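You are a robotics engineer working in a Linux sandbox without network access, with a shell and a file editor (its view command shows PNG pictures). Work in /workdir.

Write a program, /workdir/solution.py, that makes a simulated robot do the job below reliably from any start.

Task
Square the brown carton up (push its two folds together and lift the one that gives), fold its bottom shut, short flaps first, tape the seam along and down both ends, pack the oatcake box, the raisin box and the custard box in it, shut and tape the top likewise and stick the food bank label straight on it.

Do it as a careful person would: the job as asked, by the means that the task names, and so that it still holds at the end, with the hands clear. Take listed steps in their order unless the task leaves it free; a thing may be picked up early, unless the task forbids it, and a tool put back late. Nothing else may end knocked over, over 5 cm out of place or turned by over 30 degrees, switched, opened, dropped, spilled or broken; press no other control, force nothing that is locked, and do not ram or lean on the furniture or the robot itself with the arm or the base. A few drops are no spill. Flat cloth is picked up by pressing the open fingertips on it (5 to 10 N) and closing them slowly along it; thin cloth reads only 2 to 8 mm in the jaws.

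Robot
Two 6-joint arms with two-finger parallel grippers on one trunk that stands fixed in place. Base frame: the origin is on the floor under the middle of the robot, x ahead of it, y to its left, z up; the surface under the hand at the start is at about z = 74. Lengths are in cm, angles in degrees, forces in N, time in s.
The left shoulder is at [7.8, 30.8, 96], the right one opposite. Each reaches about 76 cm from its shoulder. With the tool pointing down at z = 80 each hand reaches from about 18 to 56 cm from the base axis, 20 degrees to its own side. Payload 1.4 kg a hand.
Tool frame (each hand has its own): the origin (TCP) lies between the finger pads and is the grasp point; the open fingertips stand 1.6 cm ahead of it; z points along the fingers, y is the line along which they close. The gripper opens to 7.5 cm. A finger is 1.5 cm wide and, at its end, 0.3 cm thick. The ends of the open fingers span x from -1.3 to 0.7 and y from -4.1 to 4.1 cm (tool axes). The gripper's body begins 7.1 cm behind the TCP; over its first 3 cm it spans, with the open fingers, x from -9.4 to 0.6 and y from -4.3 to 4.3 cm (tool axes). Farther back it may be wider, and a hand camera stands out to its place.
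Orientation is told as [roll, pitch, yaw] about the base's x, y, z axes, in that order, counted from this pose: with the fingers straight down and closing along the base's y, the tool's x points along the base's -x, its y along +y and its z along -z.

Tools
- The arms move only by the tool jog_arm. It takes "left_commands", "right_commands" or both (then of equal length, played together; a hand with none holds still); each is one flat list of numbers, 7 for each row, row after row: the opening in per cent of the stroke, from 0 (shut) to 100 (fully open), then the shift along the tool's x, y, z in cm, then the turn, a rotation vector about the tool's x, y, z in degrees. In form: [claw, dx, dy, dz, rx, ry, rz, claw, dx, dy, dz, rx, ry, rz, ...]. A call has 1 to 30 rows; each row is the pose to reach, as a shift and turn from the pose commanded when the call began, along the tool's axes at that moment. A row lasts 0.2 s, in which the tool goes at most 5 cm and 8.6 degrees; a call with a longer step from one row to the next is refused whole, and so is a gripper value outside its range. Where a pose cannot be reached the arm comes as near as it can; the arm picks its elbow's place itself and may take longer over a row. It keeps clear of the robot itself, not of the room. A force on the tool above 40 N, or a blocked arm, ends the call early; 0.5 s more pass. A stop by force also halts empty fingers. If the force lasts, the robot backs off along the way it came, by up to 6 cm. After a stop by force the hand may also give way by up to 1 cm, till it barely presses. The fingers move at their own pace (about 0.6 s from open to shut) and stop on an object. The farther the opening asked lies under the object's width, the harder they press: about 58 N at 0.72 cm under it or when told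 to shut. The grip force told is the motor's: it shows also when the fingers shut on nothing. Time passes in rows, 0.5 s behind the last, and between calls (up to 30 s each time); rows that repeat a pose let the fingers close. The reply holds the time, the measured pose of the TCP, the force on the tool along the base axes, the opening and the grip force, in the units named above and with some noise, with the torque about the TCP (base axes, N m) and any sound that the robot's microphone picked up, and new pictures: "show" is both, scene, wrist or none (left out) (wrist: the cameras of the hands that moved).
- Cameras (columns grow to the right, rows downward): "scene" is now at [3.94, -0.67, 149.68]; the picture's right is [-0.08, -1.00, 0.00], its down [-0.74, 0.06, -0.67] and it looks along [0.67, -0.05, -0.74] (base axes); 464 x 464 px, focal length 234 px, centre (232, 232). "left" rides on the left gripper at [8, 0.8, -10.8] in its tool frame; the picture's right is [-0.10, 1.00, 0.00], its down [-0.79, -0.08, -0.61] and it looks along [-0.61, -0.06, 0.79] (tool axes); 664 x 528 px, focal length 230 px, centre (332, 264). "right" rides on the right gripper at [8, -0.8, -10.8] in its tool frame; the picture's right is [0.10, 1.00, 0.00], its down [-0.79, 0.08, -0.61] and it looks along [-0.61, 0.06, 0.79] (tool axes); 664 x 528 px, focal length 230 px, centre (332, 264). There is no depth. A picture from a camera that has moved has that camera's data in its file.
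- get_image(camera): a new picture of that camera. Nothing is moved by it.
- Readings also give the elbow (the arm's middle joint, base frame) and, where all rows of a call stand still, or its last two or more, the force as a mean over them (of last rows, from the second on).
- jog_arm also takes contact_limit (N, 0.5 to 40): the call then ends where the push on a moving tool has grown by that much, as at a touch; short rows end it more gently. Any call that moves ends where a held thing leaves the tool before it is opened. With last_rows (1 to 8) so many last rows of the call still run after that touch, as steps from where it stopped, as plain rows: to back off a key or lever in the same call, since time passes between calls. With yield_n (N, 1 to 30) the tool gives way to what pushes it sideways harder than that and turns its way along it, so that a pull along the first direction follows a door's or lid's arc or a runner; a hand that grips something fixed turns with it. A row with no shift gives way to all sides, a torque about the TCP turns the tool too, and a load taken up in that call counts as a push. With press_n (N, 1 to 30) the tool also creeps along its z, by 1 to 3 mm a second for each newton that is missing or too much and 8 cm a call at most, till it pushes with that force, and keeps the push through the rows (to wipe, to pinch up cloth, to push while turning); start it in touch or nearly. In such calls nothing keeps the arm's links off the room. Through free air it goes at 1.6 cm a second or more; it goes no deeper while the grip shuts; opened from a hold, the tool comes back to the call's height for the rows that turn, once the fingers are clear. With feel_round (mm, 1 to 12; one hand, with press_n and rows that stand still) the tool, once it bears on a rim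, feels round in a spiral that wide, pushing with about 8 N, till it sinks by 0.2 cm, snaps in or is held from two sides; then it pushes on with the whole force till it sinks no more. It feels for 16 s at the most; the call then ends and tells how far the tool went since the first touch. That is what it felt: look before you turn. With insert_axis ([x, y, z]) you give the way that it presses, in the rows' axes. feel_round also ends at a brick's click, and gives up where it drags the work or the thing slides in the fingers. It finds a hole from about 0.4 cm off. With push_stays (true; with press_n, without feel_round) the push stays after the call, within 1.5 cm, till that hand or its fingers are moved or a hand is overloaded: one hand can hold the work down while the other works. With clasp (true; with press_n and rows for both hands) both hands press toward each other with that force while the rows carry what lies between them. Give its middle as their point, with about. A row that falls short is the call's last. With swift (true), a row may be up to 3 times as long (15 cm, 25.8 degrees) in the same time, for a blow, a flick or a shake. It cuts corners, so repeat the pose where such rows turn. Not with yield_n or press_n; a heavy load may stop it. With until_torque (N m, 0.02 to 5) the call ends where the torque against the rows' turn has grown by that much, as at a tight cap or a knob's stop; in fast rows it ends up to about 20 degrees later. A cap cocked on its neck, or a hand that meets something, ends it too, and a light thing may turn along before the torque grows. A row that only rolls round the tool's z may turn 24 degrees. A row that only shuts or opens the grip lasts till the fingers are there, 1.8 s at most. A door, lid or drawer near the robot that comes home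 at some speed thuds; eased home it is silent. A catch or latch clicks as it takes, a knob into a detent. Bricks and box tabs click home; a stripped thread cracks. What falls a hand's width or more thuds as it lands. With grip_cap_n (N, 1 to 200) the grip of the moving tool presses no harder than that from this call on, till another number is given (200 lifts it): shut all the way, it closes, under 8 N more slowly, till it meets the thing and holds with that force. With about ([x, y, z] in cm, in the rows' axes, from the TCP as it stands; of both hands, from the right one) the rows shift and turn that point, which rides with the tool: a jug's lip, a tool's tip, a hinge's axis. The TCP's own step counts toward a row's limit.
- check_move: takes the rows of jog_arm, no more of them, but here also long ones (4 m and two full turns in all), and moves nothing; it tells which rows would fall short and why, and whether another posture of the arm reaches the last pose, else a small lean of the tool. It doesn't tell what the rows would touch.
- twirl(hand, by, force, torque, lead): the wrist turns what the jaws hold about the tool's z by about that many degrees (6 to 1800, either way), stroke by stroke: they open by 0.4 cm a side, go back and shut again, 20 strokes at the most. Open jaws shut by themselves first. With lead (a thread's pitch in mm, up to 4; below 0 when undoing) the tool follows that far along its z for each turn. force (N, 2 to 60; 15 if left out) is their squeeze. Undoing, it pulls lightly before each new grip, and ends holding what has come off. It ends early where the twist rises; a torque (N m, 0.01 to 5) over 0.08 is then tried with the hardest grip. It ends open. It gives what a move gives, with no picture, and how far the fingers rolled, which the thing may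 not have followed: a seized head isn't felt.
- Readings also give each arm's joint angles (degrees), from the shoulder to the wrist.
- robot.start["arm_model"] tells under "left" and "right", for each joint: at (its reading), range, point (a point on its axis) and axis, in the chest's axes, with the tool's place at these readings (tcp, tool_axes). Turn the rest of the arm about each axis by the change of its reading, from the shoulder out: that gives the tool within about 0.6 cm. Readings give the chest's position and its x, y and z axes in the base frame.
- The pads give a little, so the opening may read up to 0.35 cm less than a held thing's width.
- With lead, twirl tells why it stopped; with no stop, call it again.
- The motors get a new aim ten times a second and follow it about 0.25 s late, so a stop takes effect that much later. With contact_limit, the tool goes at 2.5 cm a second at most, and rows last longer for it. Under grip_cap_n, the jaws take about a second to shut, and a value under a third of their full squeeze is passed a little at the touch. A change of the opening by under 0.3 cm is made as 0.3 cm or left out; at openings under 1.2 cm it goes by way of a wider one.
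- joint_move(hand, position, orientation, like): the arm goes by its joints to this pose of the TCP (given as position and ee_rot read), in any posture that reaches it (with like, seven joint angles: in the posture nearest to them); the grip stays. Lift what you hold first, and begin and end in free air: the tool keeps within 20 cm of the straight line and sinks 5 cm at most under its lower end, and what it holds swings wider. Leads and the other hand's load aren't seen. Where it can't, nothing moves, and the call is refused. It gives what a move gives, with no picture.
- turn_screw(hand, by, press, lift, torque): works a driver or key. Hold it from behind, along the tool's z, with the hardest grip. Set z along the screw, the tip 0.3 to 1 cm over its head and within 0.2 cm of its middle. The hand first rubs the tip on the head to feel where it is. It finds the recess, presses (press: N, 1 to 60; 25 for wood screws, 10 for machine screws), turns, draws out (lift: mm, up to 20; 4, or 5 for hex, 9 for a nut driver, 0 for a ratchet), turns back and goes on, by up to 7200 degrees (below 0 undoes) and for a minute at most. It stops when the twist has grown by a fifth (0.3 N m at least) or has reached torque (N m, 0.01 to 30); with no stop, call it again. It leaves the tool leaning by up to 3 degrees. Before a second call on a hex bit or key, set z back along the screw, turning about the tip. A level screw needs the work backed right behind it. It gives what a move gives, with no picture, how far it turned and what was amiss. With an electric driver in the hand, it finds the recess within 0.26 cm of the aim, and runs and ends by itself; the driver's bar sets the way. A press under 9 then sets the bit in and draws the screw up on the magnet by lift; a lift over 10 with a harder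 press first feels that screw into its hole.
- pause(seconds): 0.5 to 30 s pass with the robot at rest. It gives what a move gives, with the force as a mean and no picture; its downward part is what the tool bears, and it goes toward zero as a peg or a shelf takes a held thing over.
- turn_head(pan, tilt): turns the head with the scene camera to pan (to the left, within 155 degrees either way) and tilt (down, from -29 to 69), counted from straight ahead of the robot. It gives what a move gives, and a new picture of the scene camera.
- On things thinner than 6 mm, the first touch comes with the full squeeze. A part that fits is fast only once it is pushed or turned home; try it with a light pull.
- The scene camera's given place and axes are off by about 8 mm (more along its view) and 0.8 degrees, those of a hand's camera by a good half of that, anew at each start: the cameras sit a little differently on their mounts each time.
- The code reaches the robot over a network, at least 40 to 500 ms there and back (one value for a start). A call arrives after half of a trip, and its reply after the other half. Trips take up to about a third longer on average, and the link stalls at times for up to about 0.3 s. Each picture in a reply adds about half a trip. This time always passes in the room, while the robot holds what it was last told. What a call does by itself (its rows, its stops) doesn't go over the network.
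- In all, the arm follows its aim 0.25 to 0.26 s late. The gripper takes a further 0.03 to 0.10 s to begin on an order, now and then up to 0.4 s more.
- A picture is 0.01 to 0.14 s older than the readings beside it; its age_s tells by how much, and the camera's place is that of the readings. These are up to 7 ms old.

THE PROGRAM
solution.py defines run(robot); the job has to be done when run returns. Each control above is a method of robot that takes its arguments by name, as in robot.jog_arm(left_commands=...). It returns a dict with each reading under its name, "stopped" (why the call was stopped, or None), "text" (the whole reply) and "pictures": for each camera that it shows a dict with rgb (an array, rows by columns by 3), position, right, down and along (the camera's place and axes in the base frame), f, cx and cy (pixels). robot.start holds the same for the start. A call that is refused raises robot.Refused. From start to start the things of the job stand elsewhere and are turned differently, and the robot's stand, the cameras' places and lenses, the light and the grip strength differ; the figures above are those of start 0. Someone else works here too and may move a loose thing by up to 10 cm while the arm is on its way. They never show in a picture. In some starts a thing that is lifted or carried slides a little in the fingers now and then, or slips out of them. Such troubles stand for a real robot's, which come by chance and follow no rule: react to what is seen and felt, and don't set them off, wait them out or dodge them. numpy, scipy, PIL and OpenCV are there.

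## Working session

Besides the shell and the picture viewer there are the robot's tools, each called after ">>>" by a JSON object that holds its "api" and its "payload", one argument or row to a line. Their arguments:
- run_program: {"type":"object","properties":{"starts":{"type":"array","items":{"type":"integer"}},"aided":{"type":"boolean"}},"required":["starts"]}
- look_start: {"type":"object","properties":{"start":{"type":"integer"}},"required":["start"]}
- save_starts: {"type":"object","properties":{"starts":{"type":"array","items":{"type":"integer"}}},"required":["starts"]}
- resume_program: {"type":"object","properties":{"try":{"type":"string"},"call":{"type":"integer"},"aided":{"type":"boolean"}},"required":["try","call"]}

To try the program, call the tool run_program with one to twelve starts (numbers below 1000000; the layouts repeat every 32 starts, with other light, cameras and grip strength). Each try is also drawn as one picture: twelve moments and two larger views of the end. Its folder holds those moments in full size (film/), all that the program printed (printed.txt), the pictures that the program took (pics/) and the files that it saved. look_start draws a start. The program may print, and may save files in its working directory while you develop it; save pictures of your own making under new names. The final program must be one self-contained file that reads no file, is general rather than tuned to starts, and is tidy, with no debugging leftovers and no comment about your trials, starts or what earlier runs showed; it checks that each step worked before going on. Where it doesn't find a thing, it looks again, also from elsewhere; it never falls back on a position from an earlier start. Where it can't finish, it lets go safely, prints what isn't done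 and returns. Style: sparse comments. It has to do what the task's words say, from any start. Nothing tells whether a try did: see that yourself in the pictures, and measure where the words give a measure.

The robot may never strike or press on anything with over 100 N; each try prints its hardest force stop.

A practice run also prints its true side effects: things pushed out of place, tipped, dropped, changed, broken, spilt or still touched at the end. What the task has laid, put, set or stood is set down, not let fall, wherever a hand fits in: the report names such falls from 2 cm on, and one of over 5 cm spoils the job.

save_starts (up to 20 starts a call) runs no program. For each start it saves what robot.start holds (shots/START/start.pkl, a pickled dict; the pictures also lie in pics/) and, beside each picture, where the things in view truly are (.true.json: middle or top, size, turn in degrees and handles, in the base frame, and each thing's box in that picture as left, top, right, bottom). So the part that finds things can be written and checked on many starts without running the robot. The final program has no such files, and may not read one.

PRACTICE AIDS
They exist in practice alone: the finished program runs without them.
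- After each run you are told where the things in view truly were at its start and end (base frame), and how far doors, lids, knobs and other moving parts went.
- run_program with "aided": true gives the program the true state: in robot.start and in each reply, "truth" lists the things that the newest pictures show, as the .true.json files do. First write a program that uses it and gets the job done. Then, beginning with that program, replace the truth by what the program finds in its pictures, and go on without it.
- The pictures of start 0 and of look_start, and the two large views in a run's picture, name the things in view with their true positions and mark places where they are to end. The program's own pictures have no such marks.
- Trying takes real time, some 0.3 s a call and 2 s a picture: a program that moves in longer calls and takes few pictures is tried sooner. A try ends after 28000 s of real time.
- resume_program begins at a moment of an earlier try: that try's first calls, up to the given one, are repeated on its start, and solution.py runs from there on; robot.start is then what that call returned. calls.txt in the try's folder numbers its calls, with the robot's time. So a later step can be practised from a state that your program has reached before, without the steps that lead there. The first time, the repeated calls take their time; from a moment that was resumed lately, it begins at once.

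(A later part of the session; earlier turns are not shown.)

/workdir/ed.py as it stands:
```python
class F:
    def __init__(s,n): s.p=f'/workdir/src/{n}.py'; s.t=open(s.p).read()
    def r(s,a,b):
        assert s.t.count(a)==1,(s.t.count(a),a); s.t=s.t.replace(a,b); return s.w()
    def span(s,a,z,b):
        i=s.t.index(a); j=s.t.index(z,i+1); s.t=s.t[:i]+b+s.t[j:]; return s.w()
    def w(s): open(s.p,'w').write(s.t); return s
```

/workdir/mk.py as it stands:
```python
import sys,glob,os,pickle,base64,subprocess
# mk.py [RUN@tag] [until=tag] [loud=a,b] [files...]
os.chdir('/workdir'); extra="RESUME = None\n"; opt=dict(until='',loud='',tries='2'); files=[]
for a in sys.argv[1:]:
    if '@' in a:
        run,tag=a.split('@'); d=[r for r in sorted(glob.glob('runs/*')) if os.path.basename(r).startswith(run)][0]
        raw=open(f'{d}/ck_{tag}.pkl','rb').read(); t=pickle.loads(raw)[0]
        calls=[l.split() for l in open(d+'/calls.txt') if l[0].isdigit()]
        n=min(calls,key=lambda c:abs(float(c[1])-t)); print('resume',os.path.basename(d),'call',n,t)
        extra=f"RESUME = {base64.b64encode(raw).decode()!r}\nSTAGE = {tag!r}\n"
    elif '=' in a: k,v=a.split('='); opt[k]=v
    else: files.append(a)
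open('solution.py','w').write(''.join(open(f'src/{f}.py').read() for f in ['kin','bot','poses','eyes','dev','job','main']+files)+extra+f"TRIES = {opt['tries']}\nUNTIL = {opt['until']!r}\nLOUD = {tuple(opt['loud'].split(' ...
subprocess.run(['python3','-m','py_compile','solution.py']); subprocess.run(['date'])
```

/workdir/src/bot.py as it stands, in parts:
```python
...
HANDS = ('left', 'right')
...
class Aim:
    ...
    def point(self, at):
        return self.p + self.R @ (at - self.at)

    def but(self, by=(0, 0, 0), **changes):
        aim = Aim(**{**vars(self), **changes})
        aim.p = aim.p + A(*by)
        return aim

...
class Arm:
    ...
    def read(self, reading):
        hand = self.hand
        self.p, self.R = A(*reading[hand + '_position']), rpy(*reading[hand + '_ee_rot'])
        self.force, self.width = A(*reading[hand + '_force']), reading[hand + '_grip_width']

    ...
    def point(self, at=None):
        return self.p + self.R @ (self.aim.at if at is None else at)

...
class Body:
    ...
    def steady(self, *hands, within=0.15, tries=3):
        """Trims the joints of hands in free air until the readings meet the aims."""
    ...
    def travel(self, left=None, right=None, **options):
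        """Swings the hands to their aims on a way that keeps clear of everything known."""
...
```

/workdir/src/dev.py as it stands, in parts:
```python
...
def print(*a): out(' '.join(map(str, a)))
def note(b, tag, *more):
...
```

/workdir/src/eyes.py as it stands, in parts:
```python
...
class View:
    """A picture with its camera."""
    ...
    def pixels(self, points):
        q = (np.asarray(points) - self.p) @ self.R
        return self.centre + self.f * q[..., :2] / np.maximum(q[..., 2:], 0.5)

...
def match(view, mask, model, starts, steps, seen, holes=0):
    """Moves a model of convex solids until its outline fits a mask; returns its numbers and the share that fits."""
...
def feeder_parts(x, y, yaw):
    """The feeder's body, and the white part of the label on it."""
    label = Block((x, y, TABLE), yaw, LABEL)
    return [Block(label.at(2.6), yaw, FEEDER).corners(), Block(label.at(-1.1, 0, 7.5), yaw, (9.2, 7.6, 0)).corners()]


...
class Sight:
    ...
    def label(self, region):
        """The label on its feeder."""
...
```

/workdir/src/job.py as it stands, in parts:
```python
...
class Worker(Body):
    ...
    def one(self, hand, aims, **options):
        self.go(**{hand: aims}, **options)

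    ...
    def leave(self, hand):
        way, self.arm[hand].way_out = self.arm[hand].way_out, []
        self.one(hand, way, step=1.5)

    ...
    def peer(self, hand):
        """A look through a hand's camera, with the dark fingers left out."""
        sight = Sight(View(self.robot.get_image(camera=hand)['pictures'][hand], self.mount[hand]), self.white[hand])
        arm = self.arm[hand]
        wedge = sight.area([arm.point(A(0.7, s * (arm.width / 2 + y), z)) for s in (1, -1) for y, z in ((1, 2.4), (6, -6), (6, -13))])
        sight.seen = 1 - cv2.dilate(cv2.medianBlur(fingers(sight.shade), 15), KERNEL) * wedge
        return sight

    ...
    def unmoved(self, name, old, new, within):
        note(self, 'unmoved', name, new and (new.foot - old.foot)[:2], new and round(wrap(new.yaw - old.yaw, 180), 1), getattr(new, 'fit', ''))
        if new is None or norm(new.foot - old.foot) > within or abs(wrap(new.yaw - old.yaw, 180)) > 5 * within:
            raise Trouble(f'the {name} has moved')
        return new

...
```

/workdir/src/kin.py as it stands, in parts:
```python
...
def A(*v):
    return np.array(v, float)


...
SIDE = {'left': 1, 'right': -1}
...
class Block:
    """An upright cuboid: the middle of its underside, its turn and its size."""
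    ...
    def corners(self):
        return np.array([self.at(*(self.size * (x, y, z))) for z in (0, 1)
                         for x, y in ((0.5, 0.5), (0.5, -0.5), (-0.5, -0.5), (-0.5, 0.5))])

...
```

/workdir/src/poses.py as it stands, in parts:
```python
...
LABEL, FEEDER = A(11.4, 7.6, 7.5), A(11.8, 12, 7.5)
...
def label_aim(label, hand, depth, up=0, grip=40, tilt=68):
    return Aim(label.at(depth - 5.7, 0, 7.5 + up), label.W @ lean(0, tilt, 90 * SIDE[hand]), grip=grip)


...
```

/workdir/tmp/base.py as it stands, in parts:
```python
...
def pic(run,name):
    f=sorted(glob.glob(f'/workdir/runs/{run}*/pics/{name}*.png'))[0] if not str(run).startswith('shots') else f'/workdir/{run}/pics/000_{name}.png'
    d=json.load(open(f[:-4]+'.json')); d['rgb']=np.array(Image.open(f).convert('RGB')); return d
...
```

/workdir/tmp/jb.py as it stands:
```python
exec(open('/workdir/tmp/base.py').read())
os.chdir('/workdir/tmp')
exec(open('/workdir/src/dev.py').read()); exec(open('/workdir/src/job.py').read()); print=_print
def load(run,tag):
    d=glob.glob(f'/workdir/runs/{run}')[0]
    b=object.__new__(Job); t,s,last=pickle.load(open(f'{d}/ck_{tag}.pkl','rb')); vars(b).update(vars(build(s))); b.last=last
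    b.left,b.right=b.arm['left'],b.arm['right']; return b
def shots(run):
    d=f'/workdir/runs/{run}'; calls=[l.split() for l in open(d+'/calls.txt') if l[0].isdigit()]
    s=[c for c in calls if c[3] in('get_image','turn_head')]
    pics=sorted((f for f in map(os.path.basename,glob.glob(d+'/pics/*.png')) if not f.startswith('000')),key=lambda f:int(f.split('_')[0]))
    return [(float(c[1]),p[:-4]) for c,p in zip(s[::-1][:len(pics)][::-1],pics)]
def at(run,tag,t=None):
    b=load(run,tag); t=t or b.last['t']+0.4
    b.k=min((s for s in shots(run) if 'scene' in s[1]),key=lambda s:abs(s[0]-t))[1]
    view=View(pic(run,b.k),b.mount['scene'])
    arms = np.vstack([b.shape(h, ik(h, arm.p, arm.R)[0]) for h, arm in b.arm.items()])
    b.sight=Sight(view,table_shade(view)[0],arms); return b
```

```bash
cd /workdir && for s in 20 1 2 17; do echo "--- $s"; sed -n '/== tape4/,$p' runs/119_start$s/full.txt | grep -v "survey\|clasp\|swung" | cut -c1-190 | head -32; done
```

```text
--- 20
== tape4 1160.5
[carton t1160] [39.7 -1.2] -1.50 h10.9 a-2 fit0.99 
[unmoved t1167] carton [0.1 -0.1] 1.10 0.99 Le[0.1 -0.4 0.2] Re[0. 0.2 0.3] lw=88 rtf=97
[carton t1181] [33.9 -1.1] -0.40 h10.9 a-0 fit0.99 
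[unmoved t1186] label [-2.8 -1. ] -18.50 Re[-0.5 0.6 0. ] lw=88 rtf=97
stick_label: the label has moved
[carton t1192] [33.9 -1.1] -0.40 h10.9 a-0 fit0.99 lw=88
[unmoved t1198] label [-2.6 -0.9] -2.50 Re[-0.5 0.5 0.4] lw=88 rtf=97
[pinch t1206] right 55 foo[63.3, 5.1, 81.5] y-59 t0 Re[-0.1 -0. -0.9] lw=88 rtf=97
[unmoved t1213] carton [0.1 -0.1] 0.00 0.99 Re[-0.  0. -0.1] lw=88 rtf=97
[over t1213] foo[63.3, 5.1, 81.5] y-59 t0 -0.42 None None Re[-0.  0. -0.1] lw=88 rtf=97
stick_label: the label is not in the hand
[carton t1218] [33.9 -1.1] 0.00 h10.9 a0 fit0.99 
[unmoved t1223] label [-2.8 -1.2] -18.40 Re[-0.4 0.2 0.2] lw=88 rtf=97
stick_label: the label has moved
[carton t1230] [33.9 -1.1] -1.10 h10.9 a-1 fit0.99 
[unmoved t1235] label [-2.8 -1. ] -14.50 Re[-0.3 0.3 0.2] lw=88 rtf=97
[pinch t1242] right 55 foo[63.3, 5.1, 81.5] y-59 t0 Re[-0.3 0.2 -0.8] lw=88 rtf=97
[unmoved t1250] carton [0.2 0. ] 1.10 0.99 Re[0.2 0. -0.1] lw=88 rtf=97
[over t1250] foo[63.3, 5.1, 81.5] y-59 t0 -1.14 None None Re[0.2 0. -0.1] lw=88 rtf=97
stick_label: the label is not in the hand
TROUBLE label the label is not in the hand 1252.4
END label 1252.4
--- 1
== tape4 1219.5
[carton t1220] [39.5 -0.8] 5.30 h10.9 a5 fit1.00 
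[unmoved t1226] label [0. -0.3] -2.00 Re[0.1 0.5 -0.1] lw=89 rtf=98
[pinch t1234] right 55 foo[74.0, -10.0, 81.5] y-90 t0 Re[-0.1 -0.2 -0.8] lw=89 rtf=98
[unmoved t1243] carton [0.1 0. ] 0.40 1.00 Re[-0.1 0.  0. ] lw=89 rtf=98
[over t1243] foo[74.0, -10.0, 81.5] y-90 t0 5.28 None None Re[-0.1 0.  0. ] lw=89 rtf=98
stick_label: the label is not in the hand
[carton t1249] [39.6 -0.8] 5.60 h10.9 a6 fit1.00 
[unmoved t1255] label [-0.1 -0.2] -3.00 Re[-0.  0.7 0.3] lw=89 rtf=98
[pinch t1263] right 55 foo[74.0, -10.0, 81.5] y-90 t0 Re[-0.1 -0.4 -0.8] lw=89 rtf=98
[unmoved t1273] carton [0. 0.] 0.00 1.00 Re[0.1 -0.2 0. ] lw=89 rtf=98
[over t1273] foo[74.0, -10.0, 81.5] y-90 t0 5.64 None None Re[0.1 -0.2 0. ] lw=89 rtf=98
stick_label: the label is not in the hand
[carton t1279] [39.6 -0.8] 5.60 h10.9 a6 fit1.00 
[unmoved t1284] label [-0. -0.2] -1.10 Re[0. 0.2 0.4] lw=89 rtf=98
[pinch t1292] right 55 foo[74.4, -9.9, 82.6] y-90 t1 Re[0.4 0. 0.5] lw=89 rtf=98
[unmoved t1303] carton [0. 0.] 0.00 1.00 Re[0. -0. -0.3] lw=89 rtf=98
[over t1303] foo[37.3, -2.8, 91.9] y5 t46 5.64 [0.3 1.6 0. ] 5.25 Re[0. -0. -0.3] lw=89 rtf=98
[laid t1312] foo[41.8, 0.9, 85.5] y6 t4 Re[-0.1 -0.1 0.5] lw=89 rtf=98
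== label 1330.1
[carton t1335] [39.5 -0.8] 5.20 h10.9 a5 fit1.00 
[done t1335] foo[41.8, 0.6, 84.5] y6 t0 5.22 [2.2 1.1 10.8] 5.70 
[unmoved t1341] carton [0.2 0. ] 0.40 1.00 Le[-0.4 -0.2 0.4] lw=89 rtf=98
== smooth 1360.4
[unmoved t1369] tape gun [0.1 0. ] -1.80 Re[-0.1 -0.1 0.4] 
  ! t1378 right hand out of reach, approached as far as the arm can: row 1 (row 1: the arm can't take that pose from this posture; short by 0.0 cm and 3.0 degrees)
[align t1382] right [-1.4 -0.2 -1.3] [3.4 -0.2 -1.3] 
[align t1383] right [-0. -0. -0.1] [0.5 0.6 0.2] 
== stow 1383.4
END stow 1383.4
--- 2
== tape4 1121.6
[carton t1122] [39.8 -1.4] -0.40 h10.9 a-0 fit0.99 
[unmoved t1128] carton [0.1 0. ] -0.70 0.99 Le[0.1 -0.2 0.2] Re[0. 0.1 0.3] lw=87 rtf=95
[carton t1141] [33.8 -1.4] 0.40 h10.9 a0 fit0.99 
[unmoved t1146] label [-0.5 0. ] -2.60 Re[-0.4 0.1 -0.1] lw=87 rtf=95
[pinch t1153] right 55 foo[61.5, 0.0, 81.8] y-90 t0 Re[-0.3 -0.1 -1.1] lw=87 rtf=95
  ! t1155 stopped in row 4 (right hand): the held thing left the tool; the commanded pose is now the measured one
[unmoved t1162] carton [0. 0.] 0.00 0.99 Re[-0. 0. -0.] lw=87 rtf=95
[over t1162] foo[61.5, 0.3, 81.5] y-90 t0 0.36 None None Re[-0. 0. -0.] lw=87 rtf=95
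stick_label: the label is not in the hand
[carton t1167] [33.8 -1.4] 0.00 h10.9 a0 fit0.99 
[unmoved t1172] label [1.6 0.5] -3.00 Le[-0.4 -0.1 0.1] lw=87 rtf=95
[pinch t1178] left 55 foo[61.9, 0.2, 82.8] y-90 t2 Le[0.7 0. 1. ] 
[unmoved t1185] carton [0. 0.] 0.40 0.99 Le[-0. -0.1 -0.1] 
[over t1185] foo[31.5, 1.9, 91.8] y178 t49 0.00 [0.3 -0.  0. ] -0.52 Le[-0. -0.1 -0.1] 
[laid t1193] foo[36.6, -1.5, 85.7] y178 t1 Le[0.1 0. 1. ] 
== label 1210.3
[carton t1215] [33.6 -1.3] 0.70 h10.9 a1 fit0.98 
[unmoved t1221] carton [0. 0.1] 0.00 0.98 Le[-0.1 -0. -0.1] Re[-0.3 0.2 -0.1] 
[carton t1234] [39.6 -1.4] -1.10 h10.9 a-1 fit0.97 
[done t1234] foo[42.5, -1.3, 84.6] y176 t0 -1.14 [3.1 0.1 10.8] -4.62 
[unmoved t1240] carton [0.1 0. ] -0.40 0.99 Le[0. -0.1 0.2] 
== smooth 1257.8
[unmoved t1266] tape gun [-0.1 0.1] -0.50 Re[-0.  0.1 -0. ] 
== stow 1277.3
END stow 1277.3
--- 17
== tape4 1416.1
[carton t1416] [40. -0.8] 2.30 h10.9 a2 fit0.99 
[unmoved t1422] carton [0. -0.1] 1.10 0.99 Le[-0.4 0.4 -0.5] Re[0.2 0.4 0.4] lw=87 rtf=98
[carton t1436] [32.5 -1. ] 0.80 h10.9 a1 fit0.99 rtf=98
[unmoved t1441] label [1.8 -0.5] 1.40 Re[-0.3 0.6 0.1] lw=87 rtf=98
[pinch t1445] right 48 foo[60.7, -7.7, 83.5] y-89 t0 Re[-0. -0.1 -0.6] lw=87 rtf=98
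[unmoved t1454] carton [0.1 0. ] 1.10 0.99 Re[-0.  0. -0.1] lw=87 rtf=98
[over t1454] foo[60.5, -7.7, 82.8] y-89 t0 0.78 None None Re[-0.  0. -0.1] lw=87 rtf=98
stick_label: the label is not in the hand
[carton t1460] [32.5 -1. ] 0.80 h10.9 a1 fit0.99 
[unmoved t1464] label [1.7 -0.5] -0.50 Re[-0.3 0.2 -0. ] lw=87 rtf=98
[pinch t1471] right 48 foo[61.5, -7.3, 82.9] y-86 t2 Re[1. 0.2 1.4] lw=87 rtf=98
[unmoved t1479] carton [0.1 0. ] 0.70 0.99 Re[-0.1 0. -0. ] lw=87 rtf=98
[over t1479] foo[29.8, -4.5, 91.3] y3 t55 0.78 [-0.8 -0.6 0. ] 2.24 Re[-0.1 0. -0. ] lw=87 rtf=98
[laid t1485] foo[34.8, -0.3, 85.8] y3 t1 Re[0. 0.3 1.4] lw=87 rtf=98
== label 1503.1
[carton t1508] [32.5 -1. ] 1.90 h10.9 a2 fit0.98 
[unmoved t1516] carton [-0.2 0. ] -1.40 0.98 Le[-0.7 0.1 -0.1] Re[-0.4 0.1 -0.3] lw=87 rtf=98
[carton t1530] [39.7 -0.6] 3.70 h10.9 a4 fit0.99 
[done t1530] foo[42.0, -0.4, 84.6] y5 t0 3.72 [2.3 0.1 10.8] 4.72 
[unmoved t1536] carton [0.1 0. ] -0.70 0.99 Le[-0.5 0.5 -0.7] lw=87 rtf=98
== smooth 1554.7
[unmoved t1564] tape gun [-0.1 0.2] -3.80 Re[0.3 0.2 0.2] rtf=98
== stow 1578.5
END stow 1578.5
```

```bash
cd /workdir && cat > tmp/lab1.py <<'EOF'
exec(open('/workdir/tmp/jb.py').read())
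T=[]
for run,t,true in (('119_start20',1186,(63.3,5.1,31)),('119_start20',1198,(63.3,5.1,31)),('119_start1',1226,(74,-10,0)),('119_start1',1284,(74,-10,0)),('119_start2',1146,(61.5,0,0)),('119_start17',1441,(60.7,-7.7,0))):
    b=load(run,'tape4'); tt,k=min(shots(run),key=lambda s:abs(s[0]-t)); h=k.split('_')[1]
    v=View(pic(run,k),b.mount[h]); im=np.uint8(v.rgb).copy()
    for L,col in ((b.label,(255,0,0)),(Block((*true[:2],74),true[2],LABEL),(0,255,0))):
        cv2.polylines(im,[np.int32(v.pixels(L.corners()[4:]))],True,col)
    print(run,k,b.label.foot,b.label.yaw,true,b.mount[h])
    T.append(im)
cv2.imwrite('/workdir/tmp/m.png',np.vstack([np.hstack(T[:3]),np.hstack(T[3:])])[...,::-1])
EOF
python3 tmp/lab1.py; for s in 1 2 9 17 20 25 26; do grep "pinch t\|\] label" runs/119_start$s/full.txt | cut -c1-90 | sed "s/^/$s /"; done
```

```text
119_start20 683_right [63.8  5.2 74. ] 29.56 (63.3, 5.1, 31) [-0.1 -0.3 -0.1  0.   0.   0. ]
119_start20 688_right [63.8  5.2 74. ] 29.56 (63.3, 5.1, 31) [-0.1 -0.3 -0.1  0.   0.   0. ]
119_start1 670_right [73.5 -9.9 74. ] 0.0 (74, -10, 0) [-0.4  0.6  0.1  0.   0.   0. ]
119_start1 703_right [73.5 -9.9 74. ] 0.0 (74, -10, 0) [-0.4  0.6  0.1  0.   0.   0. ]
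119_start2 668_right [61.6 -0.1 74. ] -0.52 (61.5, 0, 0) [-0.2  0.4  0.5  0.   0.   0. ]
119_start17 838_right [60.8 -7.9 74. ] 3.4800000000000004 (60.7, -7.7, 0) [0.5 0.  0.7 0.  0.  0. ]
1 [unmoved t1226] label [0. -0.3] -2.00 Re[0.1 0.5 -0.1] lw=89 rtf=98
1 [pinch t1234] right 55 foo[74.0, -10.0, 81.5] y-90 t0 Re[-0.1 -0.2 -0.8] lw=89 rtf=98
1 [unmoved t1255] label [-0.1 -0.2] -3.00 Re[-0.  0.7 0.3] lw=89 rtf=98
1 [pinch t1263] right 55 foo[74.0, -10.0, 81.5] y-90 t0 Re[-0.1 -0.4 -0.8] lw=89 rtf=98
1 [unmoved t1284] label [-0. -0.2] -1.10 Re[0. 0.2 0.4] lw=89 rtf=98
1 [pinch t1292] right 55 foo[74.4, -9.9, 82.6] y-90 t1 Re[0.4 0. 0.5] lw=89 rtf=98
2 [unmoved t1146] label [-0.5 0. ] -2.60 Re[-0.4 0.1 -0.1] lw=87 rtf=95
2 [pinch t1153] right 55 foo[61.5, 0.0, 81.8] y-90 t0 Re[-0.3 -0.1 -1.1] lw=87 rtf=95
2 [unmoved t1172] label [1.6 0.5] -3.00 Le[-0.4 -0.1 0.1] lw=87 rtf=95
2 [pinch t1178] left 55 foo[61.9, 0.2, 82.8] y-90 t2 Le[0.7 0. 1. ] 
9 [unmoved t1244] label [0.3 0.3] 4.40 Re[-0. -0.3 0.4] lw=87 rtf=95
9 [pinch t1250] right 48 foo[67.4, 3.3, 83.0] y-76 t4 Re[0.7 0.2 1.1] lw=87 rtf=95
17 [unmoved t1441] label [1.8 -0.5] 1.40 Re[-0.3 0.6 0.1] lw=87 rtf=98
17 [pinch t1445] right 48 foo[60.7, -7.7, 83.5] y-89 t0 Re[-0. -0.1 -0.6] lw=87 rtf=98
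17 [unmoved t1464] label [1.7 -0.5] -0.50 Re[-0.3 0.2 -0. ] lw=87 rtf=98
17 [pinch t1471] right 48 foo[61.5, -7.3, 82.9] y-86 t2 Re[1. 0.2 1.4] lw=87 rtf=98
20 [unmoved t1186] label [-2.8 -1. ] -18.50 Re[-0.5 0.6 0. ] lw=88 rtf=97
20 [unmoved t1198] label [-2.6 -0.9] -2.50 Re[-0.5 0.5 0.4] lw=88 rtf=97
20 [pinch t1206] right 55 foo[63.3, 5.1, 81.5] y-59 t0 Re[-0.1 -0. -0.9] lw=88 rtf=97
20 [unmoved t1223] label [-2.8 -1.2] -18.40 Re[-0.4 0.2 0.2] lw=88 rtf=97
20 [unmoved t1235] label [-2.8 -1. ] -14.50 Re[-0.3 0.3 0.2] lw=88 rtf=97
20 [pinch t1242] right 55 foo[63.3, 5.1, 81.5] y-59 t0 Re[-0.3 0.2 -0.8] lw=88 rtf=97
25 [unmoved t1512] label [2.6 -0.1] -6.00 Le[0.1 -0.2 0.1] lw=87 rtf=99
25 [pinch t1519] left 55 foo[63.8, -1.1, 82.9] y-88 t7 Le[1. -0.4 2.3] rtf=99
26 [unmoved t1524] label [-1.6 0.2] -0.00 Re[-0.2 0.4 0.4] rtf=97
26 [pinch t1532] right 55 foo[71.7, -15.1, 82.7] y-88 t2 Re[-0. -0.1 0.1] rtf=97
```

View /workdir/tmp/m.png

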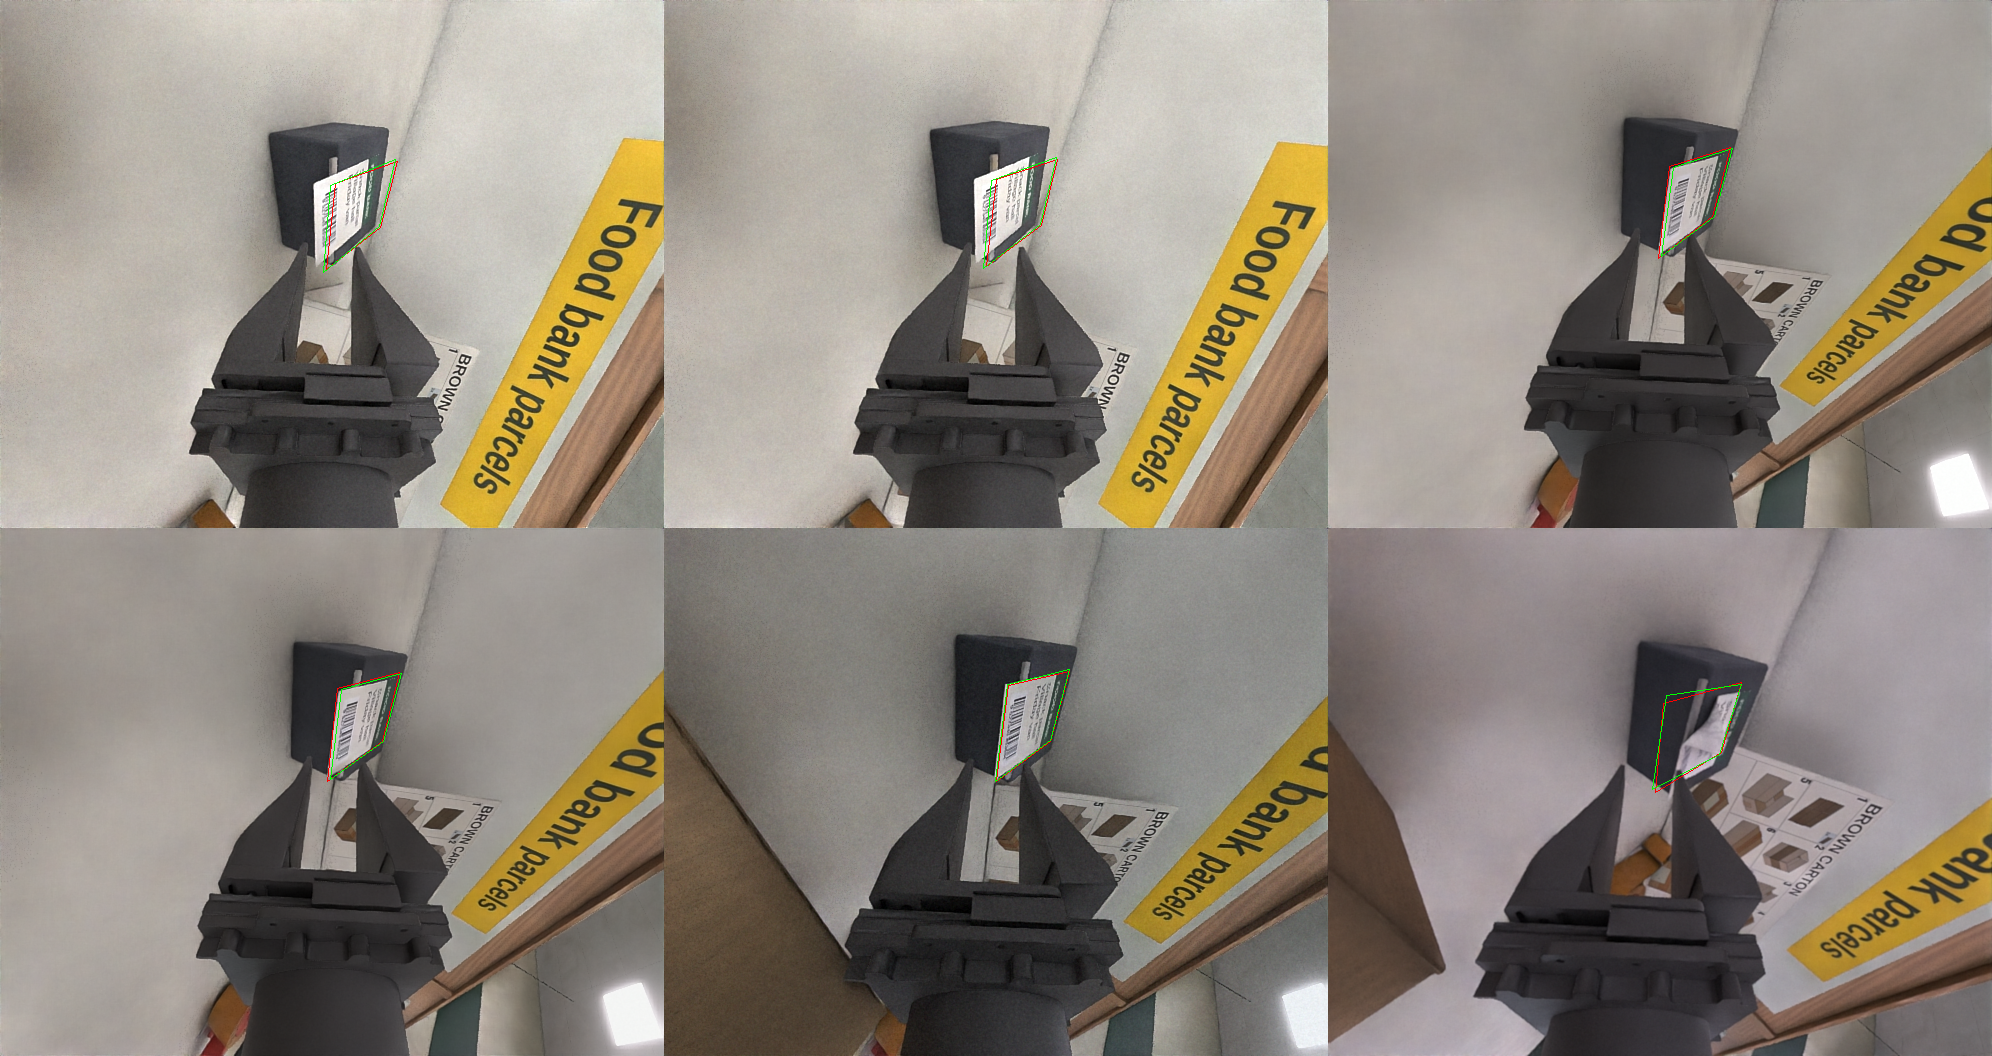

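```bash
cd /workdir && grep "feeder t" runs/119_start*/full.txt | cut -c1-120 | awk -F: '{print substr($1,6,12) $2}' | awk '{a[$1]=a[$1] "\n" $0; n[$1]++; l[$1]=$0} END {for (k in l) print n[k], l[k]}'; cat > tmp/lab2.py <<'EOF'
exec(open('/workdir/tmp/jb.py').read())
T=[]; run='119_start17'
for tag in 'begin clear room square upend short1 long1 tape1 tape2 topple upright pack3 short2 long2 tape3 tape4'.split():
    try: b=at(run,tag)
    except Exception as e: print(tag,e); continue
    v=b.sight.view; u,w=np.int32(v.pixels(A(60,-7.7,81)))
    im=cv2.resize(np.uint8(v.rgb[w-24:w+30,u-27:u+27]),None,fx=5,fy=5,interpolation=cv2.INTER_CUBIC); cv2.putText(im,tag+' '+b.k,(2,14),0,0.5,(255,255,0)); T.append(im)
while len(T)<18: T.append(T[0]*0)
cv2.imwrite('/workdir/tmp/m.png',np.vstack([np.hstack(T[i:i+6]) for i in (0,6,12)])[...,::-1])
EOF
python3 tmp/lab2.py
```

```text
8 119_start25/[feeder t110] foo[61.8, 0.0, 81.5] y-91 t0 3.49 18.40 Le[1.4 0.4 2.1] lw=2
7 119_start22/[feeder t149] foo[61.5, 7.8, 81.5] y-98 t0 0.00 6.80 Le[0.4 0.1 0.4] lw=2
6 119_start2/f[feeder t90] foo[61.4, 0.0, 81.5] y-90 t0 1.78 16.80 Le[1. 0.7 1.2] lw=2
7 119_start17/[feeder t98] foo[59.9, -7.7, 82.2] y-88 t0 3.36 19.60 Re[2.4 0.1 3.5] lw=2
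```

View /workdir/tmp/m.png

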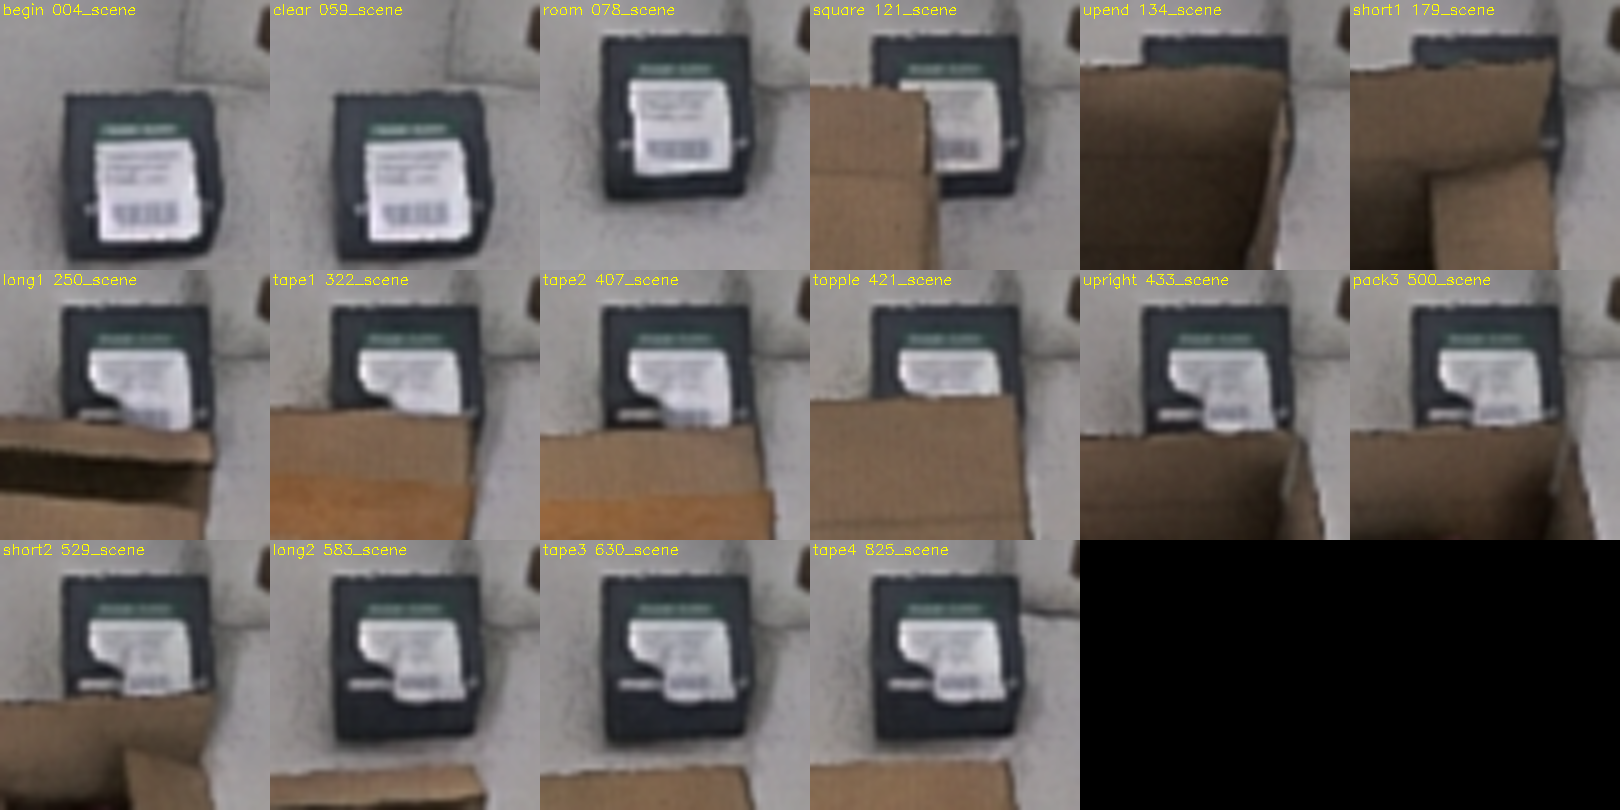

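```bash
cd /workdir && grep "feeder t" runs/119_start17/full.txt runs/119_start22/full.txt | cut -c26-140; python3 - <<'EOF'
from ed import F
F('eyes').r("""    def card(self, region""",'''    def label_again(self, label, R):
        """The label's place as seen from close by, set right across the fingers of a hand with the axes R."""
        def model(*by):
            return [part + R[:, :2] @ by for part in feeder_parts(*label.foot[:2], label.yaw)]

        by, fit = match(self.view, self.mask['dark'], model, [(0, 0)], (1, 1), self.seen * (self.mask['card'] < 0.5), 1)
        self.dbg = fit
        return Block(label.foot + R[:, :2] @ by * 0.8, label.yaw, LABEL) if fit > 0.6 else None

    def card(self, region''')
EOF
cat > tmp/lab3.py <<'EOF'
exec(open('/workdir/tmp/jb.py').read())
for d in sorted(glob.glob('/workdir/runs/1[01]*')):
    run=os.path.basename(d)
    if not os.path.exists(d+'/ck_tape4.pkl'): continue
    for l in open(d+'/full.txt'):
        m=re.match(r'\[unmoved t(\d+)\] label',l)
        if not m: continue
        b=load(run,'tape4'); tt,k=min(shots(run),key=lambda s:abs(s[0]-float(m[1]))); h=k.split('_')[1]
        if h=='scene': continue
        P=pic(run,k); v=View(P); s=SIDE[h]
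        C=np.array([[-0.1*s,1,0],[-0.79,-0.08*s,-0.61],[-0.61,-0.06*s,0.79]]).T; arm=b.arm[h]
        arm.R=Rot.from_matrix(v.R@C.T).as_matrix(); arm.p=v.p-arm.R@A(8,0.8*s,-10.8); arm.width=3
        class Rb:
            def get_image(self,camera): return {'pictures':{camera:P}}
        b.robot=Rb(); S=b.peer(h); n=S.label_again(b.label,arm.R); print(run,k,n and n.foot-b.label.foot,round(S.dbg,2))
EOF
python3 tmp/lab3.py
```

```text
:[feeder t91] foo[54.4, -7.9, 81.5] y-88 t0 0.00 6.80 Re[0.1 -0.1 0.1] lw=2
:[feeder t92] foo[54.4, -7.9, 81.5] y-88 t0 0.14 9.60 Re[0.1 -0.2 -0. ] lw=2
:[feeder t93] foo[54.4, -7.9, 81.5] y-88 t0 0.23 12.40 Re[0.1 -0.3 -0. ] lw=2
:[feeder t94] foo[54.4, -7.9, 81.5] y-88 t0 0.29 15.20 Re[0.1 -0.4 0. ] lw=2
:[feeder t95] foo[55.4, -7.9, 81.5] y-87 t0 0.37 18.00 Re[1. -0.3 1. ] lw=2
:[feeder t96] foo[57.4, -7.8, 82.0] y-88 t0 1.40 18.80 Re[2. -0.  2.7] lw=2
:[feeder t98] foo[59.9, -7.7, 82.2] y-88 t0 3.36 19.60 Re[2.4 0.1 3.5] lw=2
:[feeder t102] foo[60.3, 7.9, 81.5] y-98 t0 0.00 6.80 Le[0.3 0.1 0.2] lw=2
:[feeder t104] foo[60.3, 7.9, 81.5] y-98 t0 0.27 9.60 Le[0.1 0.3 0.1] lw=2
:[feeder t105] foo[60.3, 7.9, 81.5] y-98 t0 0.30 12.40 Le[0.1 0.3 0.1] lw=2
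:[feeder t106] foo[60.8, 7.9, 81.7] y-98 t0 0.38 15.20 Le[0.5 0.2 0.6] lw=2
:[feeder t107] foo[61.5, 7.8, 81.9] y-98 t0 0.88 16.00 Le[0.7 0. 1.3] lw=2
:[feeder t128] foo[61.5, 7.8, 81.6] y-98 t0 0.00 6.80 Le[0.6 0.3 0.7] lw=2
:[feeder t149] foo[61.5, 7.8, 81.5] y-98 t0 0.00 6.80 Le[0.4 0.1 0.4] lw=2
101_start13 604_left [ 0.1 -0.1  0.1] 0.83
108_start21 756_left [-0.4 -0.4 -0.2] 0.71
108_start8 635_right [-0.3 -0.2 -0.5] 0.76
108_start8 650_right [-0.3 -0.3 -0.5] 0.77
108_start8 666_right [-0.3 -0.1 -0.5] 0.76
119_start1 670_right [-0.  -0.2 -0. ] 0.71
119_start1 686_right [-0.1 -0.2 -0.1] 0.64
119_start1 703_right [-0.  -0.2 -0. ] 0.67
119_start17 838_right [ 0.5 -0.   0.6] 0.69
119_start17 851_right [ 0.4 -0.2  0.5] 0.7
119_start2 668_right [-0.2 -0.  -0.2] 0.75
119_start2 684_left [ 0.4 -0.1  0.5] 0.79
119_start20 683_right [-0.7 -0.3 -1.1] 0.74
119_start20 688_right [-0.7 -0.3 -1. ] 0.74
119_start20 704_right [-0.7 -0.3 -1.1] 0.7
119_start20 709_right [-0.7 -0.2 -1. ] 0.71
119_start25 753_left [ 0.6 -0.8  0.9] 0.8
119_start26 847_right [-0.4  0.1 -0.6] 0.77
119_start9 719_right [0.  0.3 0.1] 0.73
```

```bash
cd /workdir && python3 - <<'EOF'
from ed import F
F('eyes').r("""        self.dbg = fit
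        return Block(label.foot + R[:, :2] @ by * 0.8, label.yaw, LABEL) if fit > 0.6 else None""","""        return Block(label.foot + R[:, :2] @ by * 0.8, label.yaw, LABEL) if fit > 0.5 else None""")
j=F('job')
j.span("            way = (-3, 4), (-2.5, -4.5)","            hand, way = max(ways","""            way = (-3, 4), (-2.5, -5.7), (1, -5.7), (3.2, -5.7)
            ways = [(hand, [label_aim(label, hand, *at, 0, tilt) for at in way]) for hand in HANDS for tilt in (56, 52)]
""")
j.span("            start, push = arm.point(), 4","            self.leave(hand)","""            start, push, moved = arm.point(), 7, 0
            while push < 26 and moved < by - 0.4:
                self.one(hand, way[3].but(along * moved, p=start, f=along * push - Z * 2), step=0.5)
                gained = (arm.point() - start) @ along - moved
                push, moved = push + np.clip(3 - 3.5 * gained, -3, 2.5), moved + gained
                note(self, 'feeder', 'food bank label', moved, push)
""")
j.span("        self.travel(**{hand: label_aim(label, hand, -3, 2, tilt=tilt)})","        note(self, 'pinch'","""        self.travel(**{hand: label_aim(label, hand, -3, 2, 50, tilt)})
        label = self.unmoved('label', label, self.peer(hand).label_again(label, self.arm[hand].R), 2.5)
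        self.one(hand, label_aim(label, hand, -1.2, 0.9, 50, tilt))
        self.steady(hand)
        self.one(hand, label_aim(label, hand, 1.4, -0.7, 50, tilt), step=1)
        self.arm[hand].loose = True
        self.one(hand, label_aim(label, hand, 1.8, -0.1, 12, tilt), hold=2)
        self.one(hand, label_aim(label, hand, 2.3, 0.7, 0, tilt), hold=5, grip_cap_n=15)
""")
j.r("[label_aim(label, hand, 1, 4, 0, tilt), ","[label_aim(label, hand, 1.7, 4, 0, tilt), ")
j.r("way = [label_aim(label, hand, *more, tilt=tilt) for more in ((-3, 2), (-1.5, 0), (1.5, 0), (-2, 12))]","way = [label_aim(label, hand, *at, 50, tilt) for at in ((-3, 2), (1.4, -0.7), (2.3, 0.7), (-2, 12))]")
F('poses').r("def label_aim(label, hand, depth, up=0, grip=40, tilt=68):","def label_aim(label, hand, depth, up, grip, tilt):")
EOF
python3 mk.py 119_start20@tape4 tries=2 loud=pinch,over,laid,done
```

```text
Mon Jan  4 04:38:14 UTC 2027
resume 119_start20 call ['632', '1160.5', 's', 'jog_arm'] 1160.5
```

>>> {"api": "resume_program", "payload": {
  "try": "119_start20",
  "call": 632,
  "aided": true
}}

```text
start 20: the program ran to its end; ended at 1304 s after 71 calls; force stops 0; side effects: none; picture: runs/126_start20/film.png
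truly, at the start (base frame, cm): brown carton middle [44.6, -2.4, 74.2], turned -70.0 degrees; oatcake box middle [31.5, 18.4, 76.0], turned -85.0 degrees; brown carton inside top [40.4, -3.9, 81.8], turned -70.0 degrees; raisin box middle [48.0, 25.7, 75.8], turned -84.0 degrees; custard box middle [62.6, 20.6, 76.1], turned 7.0 degrees; food bank label middle [63.3, 5.1, 81.5], turned -59.0 degrees; brown carton front bottom flap middle [36.3, -5.4, 74.2], turned to 0.0 degrees (shut 90.0, open 0.0); brown carton left bottom flap middle [35.4, -2.0, 74.8], turned to 0.0 degrees (shut 90.0, open 0.0); brown carton back bottom flap middle [41.3, -19.5, 75.1], turned to 0.0 degrees (shut 90.0, open 0.0); brown carton left wall middle [43.4, 0.9, 74.8], turned to 2.0 degrees (shut 90.0, open 0.0); brown carton back wall middle [49.7, -16.5, 75.1], turned to 178.0 degrees (shut 90.0, open 0.0); brown carton left top flap middle [51.4, 3.8, 74.8], turned to 0.0 degrees (shut 90.0, open 0.0); brown carton front top flap middle [53.0, 0.7, 74.2], turned to 0.0 degrees (shut 90.0, open 0.0); brown carton back top flap middle [58.1, -13.4, 75.1], turned to 0.0 degrees (shut 90.0, open 0.0); label feeder middle [65.6, 6.5, 77.7], turned -59.0 degrees; red tape gun middle [49.1, -41.6, 76.9], turned -8.0 degrees
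truly, at the end (base frame, cm): brown carton middle [46.7, -1.2, 79.2], turned -93.0 degrees; oatcake box middle [43.2, 1.6, 76.7], turned -94.0 degrees; brown carton inside top [39.1, -0.8, 74.8], turned -93.0 degrees; raisin box middle [35.6, 0.5, 76.4], turned 86.0 degrees; custard box middle [39.0, 0.7, 80.7], turned 174.0 degrees; food bank label middle [41.4, -0.9, 84.5], turned -3.0 degrees; red tape gun middle [49.0, -42.7, 76.9], turned -12.0 degrees
truly, parts that move: brown carton front bottom flap turns from 90 (shut) to 0 (open) degrees: 0 at the start, -2.1 to 90.5 on the way, 90 at the end; brown carton left bottom flap turns from 90 (shut) to 0 (open) degrees: 0 at the start, 0 to 162.8 on the way, 89.7 at the end; brown carton back bottom flap turns from 90 (shut) to 0 (open) degrees: 0 at the start, -6.5 to 90.4 on the way, 90 at the end; brown carton left wall turns from 90 (shut) to 0 (open) degrees: 2 at the start, 2 to 135 on the way, 87.6 at the end; brown carton back wall turns from 90 (shut) to 0 (open) degrees: 178 at the start, 45 to 178 on the way, 92.4 at the end; brown carton left top flap turns from 90 (shut) to 0 (open) degrees: 0 at the start, -0.1 to 96.7 on the way, 89.7 at the end; brown carton front top flap turns from 90 (shut) to 0 (open) degrees: 0 at the start, -1.4 to 90.4 on the way, 90 at the end; brown carton back top flap turns from 90 (shut) to 0 (open) degrees: 0 at the start, -3.5 to 90.3 on the way, 89.9 at the end
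[pinch t1193] right 55 foo[64.0, 5.5, 82.9] y-60 t9 Re[0.4 0.3 1.1] lw=88 rtf=97
[over t1201] foo[32.1, -3.6, 93.0] y-1 t47 -0.78 [0.6 0.6 0. ] -1.21 Re[-0.  0.1 -0. ] lw=88 rtf=97
[laid t1208] foo[37.2, -0.3, 85.6] y-1 t1 Re[0. -0. 0.] lw=88
[done t1253] foo[41.4, -0.9, 84.5] y-3 t0 -2.28 [2.6 0.1 10.8] -3.28 
END stow 1299.9
```

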